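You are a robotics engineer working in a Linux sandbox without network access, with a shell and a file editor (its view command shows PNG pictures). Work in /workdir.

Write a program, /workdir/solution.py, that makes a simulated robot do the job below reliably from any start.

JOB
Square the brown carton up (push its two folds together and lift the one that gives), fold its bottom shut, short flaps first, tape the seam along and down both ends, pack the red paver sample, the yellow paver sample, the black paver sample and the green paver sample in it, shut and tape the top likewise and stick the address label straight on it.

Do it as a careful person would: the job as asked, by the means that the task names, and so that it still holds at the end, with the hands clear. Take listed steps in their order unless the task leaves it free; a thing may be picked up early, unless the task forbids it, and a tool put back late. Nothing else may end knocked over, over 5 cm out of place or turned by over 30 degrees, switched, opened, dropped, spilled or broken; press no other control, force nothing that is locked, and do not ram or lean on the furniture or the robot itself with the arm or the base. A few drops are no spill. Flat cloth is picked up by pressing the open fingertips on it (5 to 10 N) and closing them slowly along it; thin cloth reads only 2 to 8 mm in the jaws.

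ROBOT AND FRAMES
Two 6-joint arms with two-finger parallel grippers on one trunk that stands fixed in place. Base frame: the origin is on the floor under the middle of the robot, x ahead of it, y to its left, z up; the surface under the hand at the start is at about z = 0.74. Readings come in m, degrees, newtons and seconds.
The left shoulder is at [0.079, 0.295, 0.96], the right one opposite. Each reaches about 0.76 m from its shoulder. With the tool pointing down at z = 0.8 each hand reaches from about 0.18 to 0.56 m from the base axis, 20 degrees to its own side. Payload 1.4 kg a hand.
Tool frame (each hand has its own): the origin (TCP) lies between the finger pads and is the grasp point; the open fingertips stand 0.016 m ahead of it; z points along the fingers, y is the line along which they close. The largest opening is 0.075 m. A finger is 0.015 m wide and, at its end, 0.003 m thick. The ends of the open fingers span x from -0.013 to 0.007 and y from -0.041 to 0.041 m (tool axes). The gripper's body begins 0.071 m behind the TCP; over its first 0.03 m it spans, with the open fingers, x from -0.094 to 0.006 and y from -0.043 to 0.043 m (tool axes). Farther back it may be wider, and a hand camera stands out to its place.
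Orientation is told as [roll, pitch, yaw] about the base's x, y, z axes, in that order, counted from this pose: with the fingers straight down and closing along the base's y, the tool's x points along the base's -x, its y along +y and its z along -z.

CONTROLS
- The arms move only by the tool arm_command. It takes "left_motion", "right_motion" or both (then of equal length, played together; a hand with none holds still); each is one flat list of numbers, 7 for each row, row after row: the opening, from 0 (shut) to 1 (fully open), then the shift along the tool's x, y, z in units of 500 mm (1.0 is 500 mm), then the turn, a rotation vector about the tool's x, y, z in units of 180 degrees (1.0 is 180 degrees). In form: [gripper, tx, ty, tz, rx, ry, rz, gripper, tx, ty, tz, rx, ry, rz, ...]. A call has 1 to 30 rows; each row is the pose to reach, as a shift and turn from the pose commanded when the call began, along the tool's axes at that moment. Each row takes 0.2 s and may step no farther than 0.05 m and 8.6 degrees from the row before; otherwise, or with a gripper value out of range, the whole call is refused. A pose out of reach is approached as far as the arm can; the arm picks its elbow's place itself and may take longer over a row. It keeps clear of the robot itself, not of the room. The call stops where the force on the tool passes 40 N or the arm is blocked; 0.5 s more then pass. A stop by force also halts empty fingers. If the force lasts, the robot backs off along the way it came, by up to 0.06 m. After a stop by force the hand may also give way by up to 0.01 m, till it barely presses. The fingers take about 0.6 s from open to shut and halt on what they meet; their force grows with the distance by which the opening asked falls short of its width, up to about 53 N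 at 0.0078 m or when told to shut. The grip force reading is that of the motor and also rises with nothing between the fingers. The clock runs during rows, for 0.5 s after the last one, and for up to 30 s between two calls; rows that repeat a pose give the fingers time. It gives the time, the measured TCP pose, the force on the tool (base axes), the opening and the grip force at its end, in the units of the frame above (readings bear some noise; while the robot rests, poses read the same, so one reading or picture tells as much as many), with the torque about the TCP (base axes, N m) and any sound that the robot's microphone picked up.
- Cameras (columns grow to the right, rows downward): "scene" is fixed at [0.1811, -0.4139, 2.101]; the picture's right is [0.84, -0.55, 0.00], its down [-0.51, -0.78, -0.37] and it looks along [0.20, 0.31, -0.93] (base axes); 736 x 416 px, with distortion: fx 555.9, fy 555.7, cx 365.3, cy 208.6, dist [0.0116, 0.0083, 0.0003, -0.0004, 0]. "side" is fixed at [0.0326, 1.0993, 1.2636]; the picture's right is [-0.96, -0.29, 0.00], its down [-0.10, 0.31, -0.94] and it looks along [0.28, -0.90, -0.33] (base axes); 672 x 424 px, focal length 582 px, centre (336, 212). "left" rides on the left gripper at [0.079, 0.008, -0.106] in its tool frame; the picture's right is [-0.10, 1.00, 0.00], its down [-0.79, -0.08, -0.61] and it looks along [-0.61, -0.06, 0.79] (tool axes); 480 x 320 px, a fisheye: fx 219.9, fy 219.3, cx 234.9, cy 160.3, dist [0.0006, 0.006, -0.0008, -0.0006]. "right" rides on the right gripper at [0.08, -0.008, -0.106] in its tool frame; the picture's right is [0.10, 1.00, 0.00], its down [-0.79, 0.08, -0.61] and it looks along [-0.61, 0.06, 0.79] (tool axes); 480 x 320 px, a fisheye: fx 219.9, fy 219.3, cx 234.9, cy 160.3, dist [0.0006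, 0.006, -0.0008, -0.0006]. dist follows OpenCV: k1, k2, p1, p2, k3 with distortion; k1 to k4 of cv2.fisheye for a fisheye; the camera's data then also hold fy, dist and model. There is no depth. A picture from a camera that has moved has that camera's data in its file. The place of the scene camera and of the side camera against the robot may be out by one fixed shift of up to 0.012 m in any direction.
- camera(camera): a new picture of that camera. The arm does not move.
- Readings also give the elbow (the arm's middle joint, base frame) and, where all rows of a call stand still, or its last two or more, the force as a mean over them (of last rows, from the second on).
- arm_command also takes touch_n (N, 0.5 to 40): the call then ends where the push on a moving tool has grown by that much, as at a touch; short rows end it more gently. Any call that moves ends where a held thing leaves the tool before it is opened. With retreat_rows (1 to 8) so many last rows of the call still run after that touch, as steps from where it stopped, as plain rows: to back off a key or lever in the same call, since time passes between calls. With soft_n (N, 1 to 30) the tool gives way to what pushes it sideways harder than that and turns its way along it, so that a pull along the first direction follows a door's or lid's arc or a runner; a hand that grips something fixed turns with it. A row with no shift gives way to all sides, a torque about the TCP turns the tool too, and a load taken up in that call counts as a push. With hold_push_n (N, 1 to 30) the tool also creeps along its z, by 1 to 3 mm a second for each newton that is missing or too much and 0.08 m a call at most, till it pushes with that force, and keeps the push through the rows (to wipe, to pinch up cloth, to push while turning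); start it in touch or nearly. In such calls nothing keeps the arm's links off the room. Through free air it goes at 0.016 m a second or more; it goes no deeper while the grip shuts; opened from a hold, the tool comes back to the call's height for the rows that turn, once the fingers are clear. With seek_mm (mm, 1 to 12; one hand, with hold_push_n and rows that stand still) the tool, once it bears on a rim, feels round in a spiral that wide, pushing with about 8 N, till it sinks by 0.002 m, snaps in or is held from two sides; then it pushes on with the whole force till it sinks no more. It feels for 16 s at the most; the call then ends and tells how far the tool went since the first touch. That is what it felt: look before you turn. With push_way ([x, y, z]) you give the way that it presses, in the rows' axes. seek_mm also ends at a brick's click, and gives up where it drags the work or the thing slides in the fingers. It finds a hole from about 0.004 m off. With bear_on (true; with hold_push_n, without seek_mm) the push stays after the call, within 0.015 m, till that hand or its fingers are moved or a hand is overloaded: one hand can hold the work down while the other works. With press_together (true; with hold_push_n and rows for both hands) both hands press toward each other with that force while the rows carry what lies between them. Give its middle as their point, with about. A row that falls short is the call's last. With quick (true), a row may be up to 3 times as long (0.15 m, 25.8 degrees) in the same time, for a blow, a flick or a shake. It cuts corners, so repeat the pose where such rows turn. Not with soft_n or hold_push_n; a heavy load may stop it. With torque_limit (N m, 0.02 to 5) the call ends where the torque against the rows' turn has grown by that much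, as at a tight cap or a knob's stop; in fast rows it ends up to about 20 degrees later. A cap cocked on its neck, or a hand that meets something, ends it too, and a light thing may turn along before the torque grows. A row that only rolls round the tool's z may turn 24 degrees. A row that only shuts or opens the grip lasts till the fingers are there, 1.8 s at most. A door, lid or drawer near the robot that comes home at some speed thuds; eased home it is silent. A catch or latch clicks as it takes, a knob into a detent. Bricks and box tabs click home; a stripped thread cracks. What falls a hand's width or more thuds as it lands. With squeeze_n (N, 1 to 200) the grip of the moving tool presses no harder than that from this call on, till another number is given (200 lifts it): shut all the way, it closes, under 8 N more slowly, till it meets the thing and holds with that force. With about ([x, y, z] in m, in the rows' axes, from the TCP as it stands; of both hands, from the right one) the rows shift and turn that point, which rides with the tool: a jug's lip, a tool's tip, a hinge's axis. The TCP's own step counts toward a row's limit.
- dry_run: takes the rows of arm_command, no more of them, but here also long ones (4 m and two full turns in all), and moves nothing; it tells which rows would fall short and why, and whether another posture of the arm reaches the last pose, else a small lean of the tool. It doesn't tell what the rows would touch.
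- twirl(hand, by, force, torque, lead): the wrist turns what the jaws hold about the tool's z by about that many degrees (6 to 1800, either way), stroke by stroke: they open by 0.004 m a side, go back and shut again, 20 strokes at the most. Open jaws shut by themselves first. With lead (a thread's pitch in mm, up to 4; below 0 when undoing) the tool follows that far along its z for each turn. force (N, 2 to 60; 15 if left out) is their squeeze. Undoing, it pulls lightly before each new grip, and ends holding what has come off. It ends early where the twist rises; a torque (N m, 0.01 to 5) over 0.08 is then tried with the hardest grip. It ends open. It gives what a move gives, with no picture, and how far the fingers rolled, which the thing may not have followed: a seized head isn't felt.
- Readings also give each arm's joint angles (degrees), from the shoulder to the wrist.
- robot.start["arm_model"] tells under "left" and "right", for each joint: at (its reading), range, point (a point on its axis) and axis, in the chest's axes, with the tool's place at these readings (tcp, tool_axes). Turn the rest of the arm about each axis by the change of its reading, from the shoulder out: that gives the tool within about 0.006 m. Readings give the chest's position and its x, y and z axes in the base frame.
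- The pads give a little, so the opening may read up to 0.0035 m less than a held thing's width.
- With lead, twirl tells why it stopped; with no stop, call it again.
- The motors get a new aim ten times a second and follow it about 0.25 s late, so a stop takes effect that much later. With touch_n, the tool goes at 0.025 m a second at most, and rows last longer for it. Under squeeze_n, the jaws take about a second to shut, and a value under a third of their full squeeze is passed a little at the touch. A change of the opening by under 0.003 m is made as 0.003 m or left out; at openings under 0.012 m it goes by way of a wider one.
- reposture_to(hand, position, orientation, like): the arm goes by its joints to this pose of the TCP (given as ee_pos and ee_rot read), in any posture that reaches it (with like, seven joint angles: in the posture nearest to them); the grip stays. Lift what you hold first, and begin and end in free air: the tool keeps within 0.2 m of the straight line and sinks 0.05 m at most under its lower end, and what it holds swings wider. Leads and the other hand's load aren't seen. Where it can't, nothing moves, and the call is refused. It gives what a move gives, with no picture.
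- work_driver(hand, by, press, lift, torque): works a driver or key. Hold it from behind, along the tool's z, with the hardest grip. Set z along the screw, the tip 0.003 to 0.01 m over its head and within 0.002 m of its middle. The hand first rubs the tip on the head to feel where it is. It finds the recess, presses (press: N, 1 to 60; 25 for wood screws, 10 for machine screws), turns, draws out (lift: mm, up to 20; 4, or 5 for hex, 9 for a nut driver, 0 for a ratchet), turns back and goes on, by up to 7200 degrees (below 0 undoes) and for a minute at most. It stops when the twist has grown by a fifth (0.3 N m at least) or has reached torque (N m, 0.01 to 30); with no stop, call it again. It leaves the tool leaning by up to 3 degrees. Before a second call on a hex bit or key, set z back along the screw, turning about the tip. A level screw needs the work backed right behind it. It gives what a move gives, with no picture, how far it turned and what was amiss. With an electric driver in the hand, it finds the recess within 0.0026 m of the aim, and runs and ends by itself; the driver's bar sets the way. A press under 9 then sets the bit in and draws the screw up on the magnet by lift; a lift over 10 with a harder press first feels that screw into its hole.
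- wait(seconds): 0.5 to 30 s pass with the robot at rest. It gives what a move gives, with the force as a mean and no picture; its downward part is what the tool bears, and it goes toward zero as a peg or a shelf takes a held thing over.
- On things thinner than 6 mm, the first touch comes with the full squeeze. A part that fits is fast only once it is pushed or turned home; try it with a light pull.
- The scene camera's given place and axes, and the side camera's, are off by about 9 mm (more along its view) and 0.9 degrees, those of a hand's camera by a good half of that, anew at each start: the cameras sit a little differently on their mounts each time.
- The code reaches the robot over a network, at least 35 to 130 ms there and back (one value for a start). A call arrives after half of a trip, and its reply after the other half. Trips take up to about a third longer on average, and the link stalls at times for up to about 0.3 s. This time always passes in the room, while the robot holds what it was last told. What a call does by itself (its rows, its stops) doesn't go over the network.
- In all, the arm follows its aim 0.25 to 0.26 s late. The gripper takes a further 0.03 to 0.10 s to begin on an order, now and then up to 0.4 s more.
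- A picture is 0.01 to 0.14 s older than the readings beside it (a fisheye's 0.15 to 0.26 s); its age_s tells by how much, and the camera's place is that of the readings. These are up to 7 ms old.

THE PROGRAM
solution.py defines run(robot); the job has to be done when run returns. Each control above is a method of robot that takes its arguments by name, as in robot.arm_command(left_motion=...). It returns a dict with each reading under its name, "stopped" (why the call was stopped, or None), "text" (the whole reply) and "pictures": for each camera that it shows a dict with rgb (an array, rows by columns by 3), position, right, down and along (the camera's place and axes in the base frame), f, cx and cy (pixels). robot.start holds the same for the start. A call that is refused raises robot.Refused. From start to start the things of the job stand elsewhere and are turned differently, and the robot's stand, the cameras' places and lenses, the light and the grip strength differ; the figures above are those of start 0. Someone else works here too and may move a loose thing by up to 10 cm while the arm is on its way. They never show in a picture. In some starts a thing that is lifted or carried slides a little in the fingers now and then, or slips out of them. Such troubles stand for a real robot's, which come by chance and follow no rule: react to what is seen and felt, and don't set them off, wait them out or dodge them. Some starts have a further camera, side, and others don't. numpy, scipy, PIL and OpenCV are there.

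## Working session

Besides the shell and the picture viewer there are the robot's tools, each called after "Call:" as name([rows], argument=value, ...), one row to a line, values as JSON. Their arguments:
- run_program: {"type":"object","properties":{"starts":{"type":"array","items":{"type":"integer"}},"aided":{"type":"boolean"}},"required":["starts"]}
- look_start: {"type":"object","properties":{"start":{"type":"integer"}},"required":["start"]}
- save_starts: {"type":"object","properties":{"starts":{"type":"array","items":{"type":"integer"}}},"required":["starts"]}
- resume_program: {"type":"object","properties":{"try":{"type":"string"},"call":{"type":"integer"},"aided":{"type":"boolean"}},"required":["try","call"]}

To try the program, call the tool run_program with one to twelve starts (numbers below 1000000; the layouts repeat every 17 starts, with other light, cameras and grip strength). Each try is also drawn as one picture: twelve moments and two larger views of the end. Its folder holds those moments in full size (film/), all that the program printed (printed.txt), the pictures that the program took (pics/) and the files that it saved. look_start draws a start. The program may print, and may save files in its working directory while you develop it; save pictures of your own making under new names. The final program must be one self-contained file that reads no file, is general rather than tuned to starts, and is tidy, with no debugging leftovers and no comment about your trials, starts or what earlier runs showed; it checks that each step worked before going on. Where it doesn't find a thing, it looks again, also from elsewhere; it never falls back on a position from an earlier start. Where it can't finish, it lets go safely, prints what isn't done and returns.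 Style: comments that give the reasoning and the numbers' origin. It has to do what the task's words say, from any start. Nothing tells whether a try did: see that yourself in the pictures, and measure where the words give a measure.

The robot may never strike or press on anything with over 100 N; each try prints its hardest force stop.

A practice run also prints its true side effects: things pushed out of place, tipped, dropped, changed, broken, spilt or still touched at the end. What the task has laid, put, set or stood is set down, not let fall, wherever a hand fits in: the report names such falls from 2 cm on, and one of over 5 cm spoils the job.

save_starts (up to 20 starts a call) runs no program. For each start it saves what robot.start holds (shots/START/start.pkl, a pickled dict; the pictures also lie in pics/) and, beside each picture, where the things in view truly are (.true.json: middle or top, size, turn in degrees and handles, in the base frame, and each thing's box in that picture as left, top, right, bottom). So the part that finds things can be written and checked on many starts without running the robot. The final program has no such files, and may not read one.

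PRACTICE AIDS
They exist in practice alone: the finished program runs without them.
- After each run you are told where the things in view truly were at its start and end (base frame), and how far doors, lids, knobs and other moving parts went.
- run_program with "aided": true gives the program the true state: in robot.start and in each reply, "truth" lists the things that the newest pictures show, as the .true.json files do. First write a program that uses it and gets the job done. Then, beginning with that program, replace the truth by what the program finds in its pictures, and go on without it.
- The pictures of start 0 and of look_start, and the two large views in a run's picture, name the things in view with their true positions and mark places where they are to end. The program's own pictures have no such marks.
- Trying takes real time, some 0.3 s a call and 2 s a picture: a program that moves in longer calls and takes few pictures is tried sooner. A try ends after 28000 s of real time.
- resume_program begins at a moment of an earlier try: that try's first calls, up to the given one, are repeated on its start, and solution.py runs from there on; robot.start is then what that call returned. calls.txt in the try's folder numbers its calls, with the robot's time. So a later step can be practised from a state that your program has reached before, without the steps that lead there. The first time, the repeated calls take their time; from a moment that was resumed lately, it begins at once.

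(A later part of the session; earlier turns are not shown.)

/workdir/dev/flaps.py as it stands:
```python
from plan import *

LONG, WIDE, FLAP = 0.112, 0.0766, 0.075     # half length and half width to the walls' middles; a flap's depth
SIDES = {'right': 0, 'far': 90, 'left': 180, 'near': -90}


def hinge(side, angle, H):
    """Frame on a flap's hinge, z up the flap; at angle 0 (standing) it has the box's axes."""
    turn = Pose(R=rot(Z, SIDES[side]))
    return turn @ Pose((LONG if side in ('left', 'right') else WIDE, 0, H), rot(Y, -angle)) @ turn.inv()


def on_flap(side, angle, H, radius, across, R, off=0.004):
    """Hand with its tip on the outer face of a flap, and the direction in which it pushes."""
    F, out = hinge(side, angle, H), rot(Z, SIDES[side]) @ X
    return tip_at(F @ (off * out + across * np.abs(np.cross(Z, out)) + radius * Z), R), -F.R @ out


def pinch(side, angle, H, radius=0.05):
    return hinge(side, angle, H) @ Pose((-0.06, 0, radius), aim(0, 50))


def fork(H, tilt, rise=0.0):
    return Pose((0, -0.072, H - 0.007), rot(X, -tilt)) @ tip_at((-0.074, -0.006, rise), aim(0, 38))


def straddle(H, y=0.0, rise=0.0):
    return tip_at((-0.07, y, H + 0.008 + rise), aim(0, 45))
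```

```bash
cd /workdir/dev; cat plan.py shape.py see.py; cat ed.py show.py
```

```text
from shape import *

PLATFORM = (Pose((0.02, 0, 0.70)), vec(0.15, 0.6, 0.20))


def body_balls(arm, Q):
    """Centres (postures x balls x 3) and radii of the hand, its load and the two long links."""
    p, R, P, _ = arm.kin.chain(np.atleast_2d(Q) + arm.offset)
    hand = np.r_[hand_balls(arm.opening * 0.075), arm.carried]
    t = np.linspace(0.15, 1, 6)[:, None]
    links = [P[:, [i]] + t * (P[:, [i + 1]] - P[:, [i]]) for i in (1, 2)]
    centres = np.concatenate([p[:, None] + hand[:, :3] @ R.transpose(0, 2, 1), *links], 1)
    return arm.base @ centres, np.r_[hand[:, 3], [0.042] * 12]


def apart(arm, Q, other, P):
    """Room between the arms in postures Q and P (one, or as many), beyond what the robot's own guard insists on."""
    (C, r), (D, s) = body_balls(arm, Q), body_balls(other, P)
    r, s = (np.r_[x[:-12] + 0.01, [0.072] * 12] for x in (r, s))
    d2 = (C * C).sum(-1)[..., None] + (D * D).sum(-1)[:, None] - 2 * C @ D.transpose(0, 2, 1)
    return (np.sqrt(np.maximum(d2, 0)) - s - r[:, None]).min((1, 2))


def clearance(arm, Q, blocks, other=None, floor=True):
    C, r = body_balls(arm, Q)
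    gap = C[..., 2] - TABLE + (0 if floor else 0.05 * (r < 0.01) + 0.01)
    for T, half in blocks:
        d = np.abs((C - T.p) @ T.R) - half
        gap = np.minimum(gap, np.linalg.norm(np.maximum(d, 0), axis=-1) + np.minimum(d.max(-1), 0))
    gap = (gap - r).min(-1)
    return np.minimum(gap, apart(arm, Q, other, other.q)) if other else gap


def ease(arm, poses, blocks, margin=20.0, room=0.025):
    """1 where the arm has its margin to the joint limits and room to the blocks at all poses; below 0 where it can't be there."""
    Q = [arm.kin.inverse(arm.base.inv() @ T) for T in poses]
    if any(q is None for q in Q):
        return -9.0
    Q = np.array(Q) - arm.offset
    joints = arm.kin.room(Q).min() / margin
    return min(joints, 1.0, clearance(arm, Q, blocks + [PLATFORM], floor=False).min() / room) if joints > 0 else joints


def route(arm, T, blocks, other=None, room=0.028):
    """Joint-space corners of a way to T that keeps `room` from everything, less only near its two ends."""
    q0, q1 = arm.joints_for(arm.goal), arm.joints_for(T)
    if q1 is None:
        raise Failed('the %s hand cannot reach its place' % arm.side)
    ends = np.minimum(0.7 * clearance(arm, [q0, q1], blocks, other), clearance(arm, [q0, q1], blocks, other)) - 0.002
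    reach = vec(0.4, 0.45, 0.35, 0.25, 0.2, 0.1) * np.pi / 180      # metres that a degree moves the hand
    far = lambda a, b: np.linalg.norm((a - b) * reach, axis=-1)

    def free(a, b):
        Q = np.linspace(a, b, int(far(a, b) / 0.012) + 2)
        need = np.minimum(room, np.minimum(ends[0] + 0.15 * far(Q, q0), ends[1] + 0.15 * far(Q, q1)))
        return (clearance(arm, Q, blocks, other) >= need).all()

    if free(q0, q1):
        return [q1]
    # Corners to try: the two ends lifted or drawn back, the straight way with the shoulder raised, and random postures round it.
    backed = [arm.joints_for(E.along(0, 0, -back).shifted(0, 0, up)) for E in (arm.goal, T) for back in (0, 0.06) for up in (0.06, 0.12, 0.2)]
    backed = [q for q in backed if q is not None] + [q - lift * np.eye(6)[1] for q in np.linspace(q0, q1, 7) for lift in (10, 20, 32)]
    rng, n = np.random.default_rng(0), 900
    V = q0 + np.clip(rng.uniform(-0.3, 1.3, (n, 1)), 0, 1) * (q1 - q0) + rng.normal(0, 1, (n, 6)) * rng.choice([6, 12, 25], (n, 1))
    V = np.concatenate([np.reshape(backed, (-1, 6)), V])
    keep = (arm.kin.room(V) > 4) & (clearance(arm, V, blocks, other) > room)
    rank = (far(V, q0) + far(V, q1)) * (np.arange(len(V)) >= len(backed))
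    V = V[keep][np.argsort(rank[keep])][:150]
    outs, ins = [v for v in V if free(q0, v)], [v for v in V if free(v, q1)]
    pairs = sorted(((a, b) for a in outs for b in ins), key=lambda p: far(q0, p[0]) + far(*p) + far(p[1], q1))
    for a, b in pairs[:150] + pairs[150::9]:
        if free(a, b):
            return [a, b, q1] if far(a, b) else [a, q1]
    if room > 0.012:
        return route(arm, T, blocks, other, room / 2)
    raise Failed('the %s hand finds no free way' % arm.side)


def way(rig, arm, T, blocks):
    path = []
    for q in route(arm, T, blocks + [PLATFORM], rig.other(arm)):
        path += arm.swing(arm.pose_of(q), start=path[-1] if path else None)
    return path[:-1] + [T]


def travel(rig, arm, T, blocks, *then, v=0.1):
    path = way(rig, arm, T, blocks)
    if not arm.unsure:
        return rig.move({arm: path + through(T, then, v)})
    stop = rig.move({arm: path})
    rig.resync(arm)
    return stop or (rig.go(arm, *then, v=v) if then else None)
from core import *


def hand_balls(width):
    """The hand as balls (x, y, z, radius) in its tool frame."""
    h = width / 2
    finger = [(-0.003, 0.002, 0.012, 0.004), (-0.004, 0.003, -0.005, 0.006), (-0.002, 0.007, -0.03, 0.007), (-0.025, 0.007, -0.03, 0.007),
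              (-0.004, 0.013, -0.06, 0.011), (-0.04, 0.012, -0.055, 0.011), (-0.08, 0.013, -0.07, 0.011)]
    balls = [(x, s * (h + y), z, r) for x, y, z, r in finger for s in (-1, 1)]
    balls += [(x, y, -0.086, 0.015) for x in (-0.009, -0.044, -0.079) for y in (-0.03, 0, 0.03)]
    balls += [(-0.044, 0, -0.125, 0.033), (-0.044, 0, -0.166, 0.042), (0.083, 0, -0.112, 0.02), (0.05, 0, -0.115, 0.01), (0.02, 0, -0.115, 0.012)]
    return np.array(balls)


def placed(T, balls):
    return np.c_[T @ balls[:, :3], balls[:, 3]]


def arm_balls(kin, T, width):
    q = kin.inverse(T)
    if q is None:
        return placed(T, hand_balls(width))
    P = kin.frames(q)[1]
    links = [(*(a + t * (b - a)), 0.042) for a, b in ((P[1], P[2]), (P[2], P[3])) for t in np.linspace(0.15, 1, 6)]
    return np.r_[placed(T, hand_balls(width)), links]


GUN_BALLS = np.array([(0, 0, z, 0.013) for z in (-0.014, 0.014)] + [(-0.105 + 0.03 * np.cos(a), 0.06 + 0.03 * np.sin(a), 0, 0.03) for a in np.arange(8) * np.pi / 4]
                     + [(x, 0.033, 0, 0.018) for x in np.linspace(-0.28, -0.17, 5)] + [(-0.04, 0.018, z, 0.018) for z in (-0.012, 0.012)])


def between(a, b):
    return (np.linalg.norm(a[:, None, :3] - b[:, :3], axis=-1) - a[:, None, 3] - b[:, 3]).min()


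def from_block(balls, T, half):
    d = np.abs(T.inv() @ balls[:, :3]) - half
    return np.linalg.norm(np.maximum(d, 0), axis=1) + np.minimum(d.max(1), 0) - balls[:, 3]


def aim(azimuth, dip, roll=0.0):
    """Tool axes with the fingers pointing toward azimuth, dip degrees below the level; at roll 0 they close level and the camera is below."""
    return rot(Z, azimuth) @ rot(Y, dip - 90) @ DOWN @ rot(Z, roll)


def tip_at(p, R):
    return Pose(np.asarray(p) - R @ TIP, R)
from flaps import *
from collections import namedtuple
from scipy.optimize import minimize

# Lowest and highest log_colour of each kind of surface, counted from the table's green.
COLOURS = {'card': ((-1.6, -0.24, 0.28), (0.5, 0.02, 1.4)), 'red': ((-1.3, -0.9, 0.34), (0.4, -0.24, 1.6)),
           'yellow': ((-0.8, 0.02, 0.5), (0.7, 0.4, 1.6)), 'green': ((-0.9, 0.07, -0.15), (0.4, 0.4, 0.3)),
           'black': ((-1.7, -0.3, -0.07), (-0.24, -0.09, 0.2)), 'white': ((0.35, -0.3, -0.25), (2, 0, 0.25)),
           'table': ((-0.75, -0.22, -0.13), (0.35, 0.07, 0.25))}
BLEND = vec(0.12, 0.05, 0.1)


def likeness(picture, kind):
    low, high = (np.float32(v) for v in COLOURS[kind])
    inside = (np.minimum(picture.colour - low, high - picture.colour) / np.float32(BLEND)).min(-1)
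    return np.clip(inside + 0.5, 0, 1)


def evidence(picture, kind):
    """+1 where a pixel speaks for a thing of that kind, -1 where against it, 0 where an arm is in the way."""
    own = likeness(picture, kind)
    against = np.minimum(likeness(picture, 'table'), 1 - own) if kind == 'card' else 1 - own
    return (own - against) * picture.free


def table_green(pictures):
    grid, found = Grid(0.004), []
    for p in pictures:
        C = blur(log_colour(p.sample(p.rgb, grid.points(TABLE))), 1.0)
        C = C[table_mask(C) & (np.linalg.norm(grid.xy - p.pose.p[:2], axis=-1) < 1.6 * (p.pose.p[2] - TABLE))]
        found.append(C[C[:, 1] >= np.median(C[:, 1])] if len(C) else C)
    return np.median(np.concatenate(found), 0)


def prepare(picture, green, balls):
    """Colours counted from the table's, and the pixels that the arms (balls) leave free."""
    C = log_colour(picture.rgb) - np.float32(green)
    S = blur(C, 2.0)
    table = (np.abs(S[..., 1]) < 0.04) & (np.abs(S[..., 2]) < 0.07)
    if picture.fisheye and table.mean() > 0.03:     # the hand cameras set their exposure anew for each picture
        C[..., 0] -= np.percentile(S[..., 0][table], 55)
    near = np.linalg.norm(balls[:, None, :3] - balls[:, :3], axis=-1) < 0.05
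    balls = ((balls[:, None] + balls) / 2)[np.triu(near)]
    local = picture.pose.inv() @ balls[:, :3]
    dist = np.linalg.norm(local, axis=1)
    free = np.ones(C.shape[:2], np.uint8)
    for (u, v), r, d, z in zip(picture.lens(local), balls[:, 3], dist, local[:, 2]):
        if z > 0.25 * d and d > r + 0.03:
            cv2.circle(free, (int(u), int(v)), int(picture.f[0] * (r + 0.004 + 0.006 * d) / d * 1.1), 0, -1)
    if picture.fisheye:
        v, u = np.indices(free.shape)
        free[np.hypot(u - picture.c[0], v - picture.c[1]) > 1.03 * picture.f[0]] = 0
    picture.colour, picture.free = C, free.astype(np.float32)
    return picture


def on_table(x, y, yaw):
    return Pose((x, y, TABLE), rot(Z, yaw))


def yaw_of(T):
    return np.degrees(np.arctan2(T.R[1, 0], T.R[0, 0]))


def brick(x, y, z):
    return np.array([(a, b, c) for a in x for b in y for c in z])


def drum(x, y, r, z):
    return np.array([(x + r * np.cos(a), y + r * np.sin(a), c) for a in np.arange(16) * np.pi / 8 for c in z])


# Things as lists of convex parts, standing on z = 0.
PAVER = [brick((-0.0375, 0.0375), (-0.0225, 0.0225), (0, 0.035))]
LABEL = [brick((-0.057, 0.057), (-0.038, 0.038), (0.075,))]
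GUN = [drum(-0.105, 0.06, 0.037, (0.055,)), brick((-0.295, -0.164), (0.022, 0.044), (0.013, 0.045))]
FLAT = [brick((-0.11, 0.26), (-0.124, 0.124), (0, 0.007))]


def lying(corner):
    """The opened carton on its front wall; corner is the angle at its left fold."""
    a = np.radians(np.clip(corner, 2, 110))
    top = 0.153 * vec(np.cos(a), 0, np.sin(a))
    floor = brick((-LONG, LONG), (-0.124, 0.124), (0,))
    return [np.r_[floor, floor + top]]


def standing(H, flaps, corner=90):
    """Four walls up to H, and those flaps that stand or lean at a given angle."""
    skew = np.array([[1, 0, 0], [np.cos(np.radians(corner)), np.sin(np.radians(corner)), 0], [0, 0, 1]])
    parts = []
    for side, turn in SIDES.items():
        out, across = ((LONG, WIDE) if turn % 180 == 0 else (WIDE, LONG))
        R = rot(Z, turn)
        parts.append(brick((out - 0.0015, out + 0.0015), (-across, across), (0, H)) @ R.T)
        if side in flaps:
            parts.append(hinge(side, flaps[side], H) @ (brick((-0.0015, 0.0015), (0.003 - across, across - 0.003), (0, FLAP)) @ R.T))
    if not flaps:
        parts = [np.concatenate(parts)]
    return [p @ skew for p in parts]


class Window:
    """A picture's evidence as a plain pinhole camera at its place sees it, aimed at a ball of the room."""

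    def __init__(self, picture, kind, centre, radius, step):
        z = centre - picture.pose.p
        d = np.linalg.norm(z)
        x = unit(np.cross(picture.pose.R[:, 1], z))
        self.pose, self.f = Pose(picture.pose.p, np.column_stack([x, np.cross(z / d, x), z / d])), d / step
        self.half = int(self.f * min(radius / np.sqrt(max(d * d - radius * radius, 1e-6)), 1.5))
        v, u = np.indices((2 * self.half + 1,) * 2) - self.half
        self.image = picture.sample(evidence(picture, kind), self.pose @ np.stack([u, v, 0 * u + self.f], -1))

    def cover(self, parts):
        mask = np.zeros(self.image.shape, np.uint8)
        for part in parts:
            P = (part - self.pose.p) @ self.pose.R
            uv = (P[:, :2] / np.maximum(P[:, 2:], 0.01) * self.f + self.half) * 16
            cv2.fillConvexPoly(mask, cv2.convexHull(uv.astype(np.int32)), 1, shift=4)
        return mask > 0


Fit = namedtuple('Fit', 'pose values share area')


def fit(pictures, kind, shape, guess, extra=(), reach=0.03):
    """Pose on the table at which shape(*extra) best covers the pixels of its kind; extra holds (guess, spread) in degrees.
    Also gives the extra values and the share of the thing's visible pixels that have its colour."""
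    parts = shape(*(e[0] for e in extra))
    points = np.concatenate(parts)
    centre = (points.min(0) + points.max(0)) / 2
    size = np.linalg.norm(points - centre, axis=1).max()
    step = 0.0005 + size / 200
    windows = [Window(p, kind, guess @ centre, size + reach, step) for p in pictures]
    scale = vec(0.01, 0.01, np.degrees(0.01 / size), *(e[1] for e in extra))

    def place(z):
        x = z * scale
        return guess @ Pose().turned(Z, x[2], centre).shifted(x[0], x[1], 0), x[3:] + [e[0] for e in extra]

    def covered(z):
        T, values = place(z)
        placed_parts = [T @ p for p in (shape(*values) if extra else parts)]
        return np.concatenate([w.image[w.cover(placed_parts)] for w in windows])

    # What the pictures leave open stays near the guess: a step of one scale costs as much as a strip 1 mm wide along the thing.
    cost = lambda z: (np.hypot(z, 0.3).sum() * size * 0.001 / step ** 2) - covered(z).sum()
    z = np.zeros(len(scale))
    for wide in (reach / 0.02, 0.5):
        z = minimize(cost, z, method='Nelder-Mead', options=dict(initial_simplex=np.r_[[z], z + wide * np.eye(len(z))], xatol=0.03, fatol=1e9)).x
    w = covered(z)
    return Fit(*place(z), w[w > 0].sum() / max(np.abs(w).sum(), 0.2 * len(w) / len(windows), 1), w.sum() * step ** 2)


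def search(pictures, kind, parts, turns, allowed, skip=()):
    """Best place for a thing, by the outline of its top, among the places that allowed(xy) passes; skip lists blocks that it cannot be in."""
    grid = Grid(0.004, (0.12, 0.85))
    P = grid.points(TABLE + max(p[:, 2].max() for p in parts))
    total, count = 0, 0.3
    for p in pictures:
        steep = np.float32(np.linalg.norm(P[..., :2] - p.pose.p[:2], axis=-1) < 1.2 * (p.pose.p[2] - P[0, 0, 2]))
        total, count = total + p.sample(evidence(p, kind), P) * steep, count + p.sample(p.free, P) * steep
    seen = np.float32(total / count)
    for T, half in skip:
        seen[(np.abs((P - T.p) @ T.R)[..., :2] < half[:2]).all(-1)] = -0.3
    n = int(max(np.linalg.norm(p[:, :2], axis=1).max() for p in parts) / grid.step) + 5
    best, barred = [], ~allowed(grid.xy)
    for yaw in turns:
        inside = np.zeros((2 * n + 1,) * 2, np.uint8)
        for p in parts:
            cv2.fillConvexPoly(inside, cv2.convexHull(np.int32(np.round((p @ rot(Z, yaw).T)[:, 1::-1] / grid.step)) + n), 1)
        ring = np.float32(dilate(inside, 4) & ~dilate(inside, 1))
        score = cv2.filter2D(seen, -1, inside / np.float32(inside.sum()) - 0.6 * ring / ring.sum(), borderType=cv2.BORDER_CONSTANT) - 9 * barred
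        best.append((score.max(), *grid.xy[np.unravel_index(score.argmax(), score.shape)], yaw))
    return on_table(*max(best)[1:])


def table_limits(scene):
    """x of the table's near edge (the first row of the map that is largely green) and of the white board behind the work."""
    grid = Grid(0.004, (0.12, 0.9), (-0.45, 0.3))
    P, x = grid.points(TABLE), grid.xy[:, 0, 0]
    green = scene.sample(np.float32(blur(scene.colour, 1.0)[..., 1] > -0.08), P).mean(1)
    white = scene.sample(likeness(scene, 'white') * scene.free, P)[:, grid.xy[0, :, 1] < -0.03].mean(1)
    edge = x[np.argmax(green > 0.25)]
    return edge, np.r_[x[(white > 0.15) & (x > edge + 0.35)], edge + 0.5].min()
def sub(path, old, new, cnt=1):
    s = open(path).read()
    assert s.count(old) >= 1, (path, old[:70])
    open(path, 'w').write(s.replace(old, new) if cnt == 0 else s.replace(old, new, cnt))
def between(path, a, b, new):
    s = open(path).read(); i = s.index(a); j = s.index(b, i)
    open(path, 'w').write(s[:i] + new + s[j:])
J, SEE, C, FL, PL, SH = ('/workdir/dev/%s.py' % n for n in ('job', 'see', 'core', 'flaps', 'plan', 'shape'))
"""Compact view of a run's log: python dev/show.py RUN [from-regex] [max lines]"""
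import sys, re, glob
d = sorted(glob.glob('/workdir/runs/' + (sys.argv[1] if len(sys.argv) > 1 else '') + '*'))[-1]
lines = open(d + '/log.txt').read().split('\n'); pat = sys.argv[2] if len(sys.argv) > 2 else ''; n = int(sys.argv[3]) if len(sys.argv) > 3 else 200
i = next((i for i, l in enumerate(lines) if re.search(pat, l)), 0); out = []
def flaps(l):
    v = dict(re.findall(r'(\w+)=(-?\d+)', l))
    return ' '.join(f'{k}{v[k]}' for k in ('lw', 'rbf', 'lbf', 'fbf', 'Kbf', 'rtf', 'ltf', 'ftf', 'Ktf') if k in v and (abs(int(v[k])) > 2 or k == 'lw'))
for l in lines[i:]:
    if not l.startswith('[') or 'checkpoint' in l and 'crash' in l or 'Traceback' in l: continue
    l = re.sub(r'\[ +', '[', re.sub(r' +', ' ', l))
    if ' snap ' in l:
        m = re.search(r'\((.*?)\)', l); t = ' | ' + (m.group(1).replace('0.', '.') if m else '') + ' ' + flaps(l)
        if out: out[-1] += t
        continue
    if ' ODD ' in l and 'stopped' in l: continue
    if ' FIT ' in l: l = re.sub(r' wall .*', '', l)[:150].replace('0.', '.')
    out.append(l.replace('fold_right_flap', 'SR').replace('fold_left_flap', 'SL').replace('fold_long_flaps', 'G').replace("('err', array(", 'err').replace(' w0.0', '').rstrip()[:190])
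print(d); print('\n'.join(out[:n]))
```

Call:
resume_program(try="077_start70", call=168, aided=true)

```text
start 70: the program ran to its end; ended at 438 s after 89 calls; force stops 0; side effects: sample carton back bottom is still touched; sc gun is still touched; picture: runs/078_start70/film.png
truly, at the start (base frame, m): brown carton middle [0.395, -0.164, 0.742], turned -66.0 degrees; paver sample middle [0.368, 0.21, 0.757], turned 87.0 degrees; brown carton inside top [0.357, -0.181, 0.818], turned -66.0 degrees; paver sample middle [0.356, 0.071, 0.757], turned -89.0 degrees; paver sample middle [0.614, -0.033, 0.757], turned 124.0 degrees; paver sample middle [0.486, 0.204, 0.757], turned 22.0 degrees; address label middle [0.583, 0.218, 0.815], turned -95.0 degrees; brown carton left wall middle [0.381, -0.132, 0.748], turned to 2.0 degrees (shut 90.0, open 0.0); brown carton left bottom flap middle [0.306, -0.165, 0.748], turned to 0.0 degrees (shut 90.0, open 0.0); brown carton front bottom flap middle [0.317, -0.199, 0.742], turned to 0.0 degrees (shut 90.0, open 0.0); brown carton left top flap middle [0.456, -0.098, 0.748], turned to 0.0 degrees (shut 90.0, open 0.0); brown carton front top flap middle [0.474, -0.128, 0.742], turned to 0.0 degrees (shut 90.0, open 0.0); brown carton back wall middle [0.457, -0.3, 0.751], turned to 178.0 degrees (shut 90.0, open 0.0); brown carton back bottom flap middle [0.378, -0.336, 0.751], turned to 0.0 degrees (shut 90.0, open 0.0); brown carton back top flap middle [0.535, -0.265, 0.751], turned to 0.0 degrees (shut 90.0, open 0.0); brown carton right wall middle [0.471, -0.333, 0.744], turned to 2.0 degrees (shut 90.0, open 0.0)
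truly, at the end (base frame, m): brown carton middle [0.359, -0.138, 0.865], turned -63.0 degrees; paver sample middle [0.368, 0.21, 0.757], turned 87.0 degrees; brown carton inside top [0.427, -0.103, 0.907], turned -63.0 degrees; paver sample middle [0.393, 0.301, 0.757], turned -90.0 degrees; paver sample middle [0.559, 0.082, 0.757], turned 125.0 degrees; paver sample middle [0.486, 0.204, 0.757], turned 22.0 degrees; address label middle [0.583, 0.218, 0.815], turned -95.0 degrees; red tape gun middle [0.357, 0.04, 1.075], turned -64.0 degrees; brown carton left bottom flap middle [0.394, -0.038, 0.908], turned to 90.0 degrees (shut 90.0, open 0.0); brown carton left wall middle [0.377, -0.004, 0.864], turned to 89.8 degrees (shut 90.0, open 0.0); brown carton back bottom flap middle [0.462, -0.086, 0.913], turned to 90.3 degrees (shut 90.0, open 0.0); brown carton back wall middle [0.496, -0.069, 0.865], turned to 90.2 degrees (shut 90.0, open 0.0); brown carton front bottom flap middle [0.393, -0.121, 0.913], turned to 90.3 degrees (shut 90.0, open 0.0); brown carton left top flap middle [0.378, -0.005, 0.781], turned to 0.6 degrees (shut 90.0, open 0.0); brown carton back top flap middle [0.497, -0.069, 0.778], turned to -1.3 degrees (shut 90.0, open 0.0); brown carton right bottom flap middle [0.46, -0.169, 0.909], turned to 90.0 degrees (shut 90.0, open 0.0)
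truly, parts that move: brown carton left wall turns from 90 (shut) to 0 (open) degrees: 2 at the start, 2 to 135 on the way, 89.8 at the end; brown carton left bottom flap turns from 90 (shut) to 0 (open) degrees: 0 at the start, 0 to 115 on the way, 90 at the end; brown carton front bottom flap turns from 90 (shut) to 0 (open) degrees: 0 at the start, -0.7 to 90.3 on the way, 90.3 at the end; brown carton left top flap turns from 90 (shut) to 0 (open) degrees: 0 at the start, 0 to 3.8 on the way, 0.6 at the end; brown carton front top flap turns from 90 (shut) to 0 (open) degrees: 0 at the start, -3.5 to 2 on the way, 2 at the end; brown carton back wall turns from 90 (shut) to 0 (open) degrees: 178 at the start, 45 to 178 on the way, 90.2 at the end; brown carton back bottom flap turns from 90 (shut) to 0 (open) degrees: 0 at the start, -21.5 to 90.3 on the way, 90.3 at the end; brown carton back top flap turns from 90 (shut) to 0 (open) degrees: 0 at the start, -2.7 to 1.3 on the way, -1.3 at the end
FAILED 6 tape the bottom ['tape:829'] Failed('the left hand cannot reach (0.4734 0.0309 0.9410 | -67.9 -4.6 -21.4)')
```

```bash
cd /workdir; python dev/show.py 078_start70 "STEP 5" 120; sed -n 829p dev/job.py
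```

```text
/workdir/runs/078_start70
[168|0] === STEP 5 fold the bottom shut long
[169|319] fold_near_flap:718 l e[1 1 -5] F[2 1 0] w34.0 r e[6 -4 -12] F[1 3 3] w46.6 | .405 -.129 -55 z864 lw88 rbf116 lbf59 Kbf-5
[172|319] FIT see_box:164 guess (.402 -.130 -56) got (.402 -.130 -56) [-5. 9.] share .98 true (.405 -.129 -55) ([.34, -.171, .864], -55.0,
[173|321] fold_near_flap:720 l e[-1 0 0] F[1 1 0] w34.0 r e[6 -4 -12] F[1 2 2] w46.6 | .405 -.130 -55 z864 lw88 rbf116 lbf59 Kbf-5
[175|323] fold_near_flap:721 l e[-1 0 0] F[0 1 0] w12.9 r e[6 -4 -12] F[1 2 3] w46.6 | .405 -.130 -55 z864 lw88 rbf116 lbf59 Kbf-5
[177|325] fold_near_flap:722 l e[-1 -1 0] F[-2 1 6] w12.9 r e[6 -4 -12] F[2 4 3] w46.2 | .405 -.130 -55 z864 lw88 rbf116 lbf107 Kbf-5
[179|330] fold_near_flap:724 l e[0 4 0] F[-3 -2 9] w12.6 r e[6 -4 -12] F[1 3 2] w46.2 | .406 -.129 -56 z864 lw89 rbf116 lbf106 fbf42 Kbf-5
[181|332] fold_near_flap:735 l e[0 4 0] F[-3 -1 10] w12.6 r e[0 0 -2] F[0 0 1] w63.3 | .406 -.129 -56 z864 lw89 rbf85 lbf106 fbf42 Kbf-5
[183|336] fold_near_flap:737 l e[0 0 4] F[-3 -1 12] w12.2 r e[0 0 3] F[-1 0 1] | .406 -.129 -56 z864 lw89 rbf87 lbf90 fbf55 Kbf-5
[185|337] fold_near_flap:738 l e[0 0 4] F[-3 -1 13] w11.8 r e[-1 0 1] F[0 0 0] | .406 -.129 -56 z864 lw89 rbf87 lbf90 fbf55 Kbf-5
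[187|340] fold_near_flap:739 l e[1 -1 3] F[1 0 2] w11.8 r e[3 1 -2] F[-2 -1 6] | .408 -.127 -56 z864 lw89 rbf87 lbf92 fbf64 Kbf-5 ftf-4
[189|342] fold_near_flap:743 l e[-2 -4 -6] F[2 0 -2] w30.0 r e[3 6 0] F[-1 1 6] | .422 -.118 -63 z864 lw92 rbf89 lbf90 fbf61 Kbf-5 ftf-3
[191|344] fold_near_flap:744 l e[0 0 0] F[-1 1 0] w30.0 r e[-1 4 0] F[-2 -1 6] | .428 -.102 -63 z864 lw91 rbf88 lbf86 fbf53 Kbf-5
[193|346] fold_near_flap:746 r e[5 7 2] F[-1 0 11] | .428 -.102 -63 z864 lw91 rbf90 lbf90 fbf90 Kbf-5
[195|349] G:766 l e[-2 0 2] F[-2 0 1] w52.2 r e[5 7 2] F[-1 1 10]
[197|349] FIT see_box:164 guess (.402 -.130 -56) got (.425 -.101 -64) [-6. 9.] share .98 true (.428 -.102 -63) ([.36, -.138, .864], -63.0,
[198|351] G:768 l e[-1 3 1] F[-1 1 0] w52.2 r e[4 7 2] F[0 -1 11]
[199|353] G:769 l e[-1 2 1] F[0 1 1] w2.6 r e[4 7 2] F[-2 1 10]
[200|358] G:772 l e[-1 0 -1] F[-3 0 4] w2.6 r e[4 7 2] F[-1 1 11]
[201|360] G:775 l e[2 2 1] F[3 0 0] w2.6 r e[4 7 2] F[-1 1 11]
[202|362] G:776 l e[2 1 1] F[2 1 -1] w22.6 r e[4 7 2] F[-1 1 10]
[203|363] G:777 l e[2 0 3] F[0 1 0] w22.6 r e[4 7 2] F[-1 0 10]
[204|366] G:782 l e[-1 0 1] F[-1 -1 0] w44.8 r e[4 7 2] F[-1 0 11]
[205|369] G:783 l e[-7 0 -3] F[-2 0 14] w44.8 r e[4 7 2] F[-1 1 10]
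[206|371] G:784 l e[-8 -1 -5] F[-2 0 18] w44.8 r e[-2 -1 -3] F[-3 -1 -1] | .426 -.105 -63 z864 lw90 rbf90 lbf90 fbf90 Kbf90 Ktf-3
[209|372] checkpoint 06 call 209 real 751
[209|372] === STEP 6 tape the bottom
[211|380] take:273 l e[-9 -1 -5] F[-1 0 18] w44.8 r e[-2 -1 4] F[-6 0 0] w52.2
[213|380] SEE gun True (0.539 -0.548 39) err[-7, 0]), -1, 'tilt', 0) share 0.96
[214|381] take:277 l e[-9 -1 -5] F[0 0 17] w44.8 r e[1 -1 2] F[0 1 1] w52.2
[215|383] take:278 l e[-9 -1 -5] F[0 0 18] w44.8 r e[0 1 5] F[0 -1 2] w52.2
[216|384] take:278 l e[-9 -1 -5] F[0 0 18] w44.8 r e[1 -1 3] F[-6 0 1] w52.2
[217|386] take:280 l e[-8 -1 -5] F[-1 0 18] w44.8 r e[3 -2 2] F[0 0 0] w52.2
[218|387] take:282 l e[-8 -1 -5] F[-1 1 18] w44.8 r e[-2 -1 3] F[-1 -1 0] w52.2
[219|389] take:282 l e[-8 -1 -5] F[-1 0 19] w44.8 r e[2 0 2] F[-1 0 -1] w52.2
[220|390] take:283 l e[-8 -1 -5] F[-1 0 18] w44.8 r e[2 -1 2] F[-1 0 2] w21.8
[221|392] take:288 l e[-8 -1 -5] F[-1 1 18] w44.8 r e[0 1 -7] F[9 0 -4] w21.8
[222|399] tape:807 l e[-8 -1 -5] F[-1 1 18] w44.8 r e[-3 0 -4] F[2 1 -4] w21.8 |  lw90 rbf90 lbf90 fbf90 Kbf90 Ktf-3
[225|399] FIT see_box:164 guess (.425 -.101 -64) got (.424 -.105 -65) [1. 9.] share .98 true None ([.357, -.14, .864], -63.0, 90)
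[226|401] tape:809 l e[-8 -1 -5] F[-1 0 18] w44.8 r e[0 1 -3] F[2 4 -2] w21.8 |  lw90 rbf90 lbf90 fbf90 Kbf90 Ktf-3
[228|402] tape:810 l e[-8 -1 -5] F[-1 1 18] w44.8 r e[0 1 -3] F[1 2 -2] w21.8 |  lw90 rbf90 lbf90 fbf90 Kbf90 Ktf-3
[230|404] tape:810 l e[-8 -1 -5] F[-1 1 18] w44.8 r e[0 1 -4] F[1 1 -4] w21.8 |  lw90 rbf90 lbf90 fbf90 Kbf90 Ktf-3
[232|407] ODD arm_command ['heard: rip']
[232|407] tape:811 l e[-8 -1 -5] F[-1 1 18] w44.8 r e[-2 1 -5] F[5 0 -6] w21.8 rip |  lw90 rbf90 lbf90 fbf90 Kbf90 Ktf-3
[234|409] tape:812 l e[-8 -1 -5] F[-1 1 18] w44.8 r e[1 0 -9] F[0 0 -6] w21.8 |  lw90 rbf90 lbf90 fbf90 Kbf90 Ktf-3
[236|410] tape:813 l e[-8 -1 -5] F[-1 1 18] w44.8 r e[1 0 -8] F[2 1 -4] w21.8 |  lw90 rbf90 lbf90 fbf90 Kbf90 Ktf-3
[238|412] tape:813 l e[-8 -1 -5] F[-1 1 18] w44.8 r e[0 0 -8] F[1 0 -6] w21.8 |  lw90 rbf90 lbf90 fbf90 Kbf90 Ktf-3
[240|418] ODD arm_command ['heard: rip, rip, rip']
[240|418] tape:814 l e[-8 -1 -5] F[-1 1 17] w44.8 r e[3 -1 -4] F[1 -2 0] w21.8 rip, rip, rip |  lw90 rbf90 lbf90 fbf90 Kbf90 Ktf-3
[242|421] tape:815 l e[-1 -1 -3] F[1 0 0] w44.8 r e[3 -1 -3] F[0 -2 0] w21.8 |  lw90 rbf90 lbf90 fbf90 Kbf90
[244|427] tape:820 l e[0 0 -5] F[-2 -5 10] r e[3 -1 -3] F[1 -1 0] w21.8 |  lw90 rbf90 lbf90 fbf90 Kbf90
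[246|433] ODD arm_command ['heard: rip, rip, rip']
[246|433] tape:823 l e[-1 0 -5] F[-2 -5 10] r e[5 -3 -5] F[2 -1 0] w21.8 rip, rip, rip |  lw90 rbf90 lbf90 fbf90 Kbf90
[248|435] ODD arm_command ['right hand out of reach, approached as far as the arm can: row 6 (row 6: the arm would meet the other arm; short by 0.005 m and 0.0 degrees)']
[248|435] tape:824 l e[-1 1 -5] F[-1 -4 11] r e[0 0 0] F[10 -4 -8] w21.8 STOP right hand out of reach, approached as far as the arm can: row 6 (row 6: the arm would mee |  lw90 rbf90 lbf90 fbf90 Kbf90
[250|436] ODD arm_command ['right hand out of reach, approached as far as the arm can: row 3 (row 3: the arm would meet the other arm; short by 0.005 m and 1.0 degrees)']
[250|436] tape:825 l e[-1 0 -5] F[-1 -3 10] r e[0 0 0] F[2 -1 -1] w21.8 STOP right hand out of reach, approached as far as the arm can: row 3 (row 3: the arm would mee |  lw90 rbf90 lbf90 fbf90 Kbf90
[252|437] ODD arm_command ['right hand out of reach, approached as far as the arm can: row 2 (row 2: the arm would meet the other arm; short by 0.008 m and 1.0 degrees)']
[252|437] tape:827 l e[-1 0 -5] F[-1 -4 10] r e[0 0 0] F[2 -1 0] w21.8 STOP right hand out of reach, approached as far as the arm can: row 2 (row 2: the arm would mee |  lw90 rbf90 lbf90 fbf90 Kbf90
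[253|437] tape:829 EXC the left hand cannot reach (0.4734 0.0309 0.9410 | -67.9 -4.6 -21.4)
[253|437] ths, *a, **kw) |  lw90 rbf90 lbf90 fbf90 Kbf90
[257|437] end real 964
            rig.go(L, self.on_box(steady), self.on_box(steady.shifted(0, 0.05, 0.03)), v=0.1)
```

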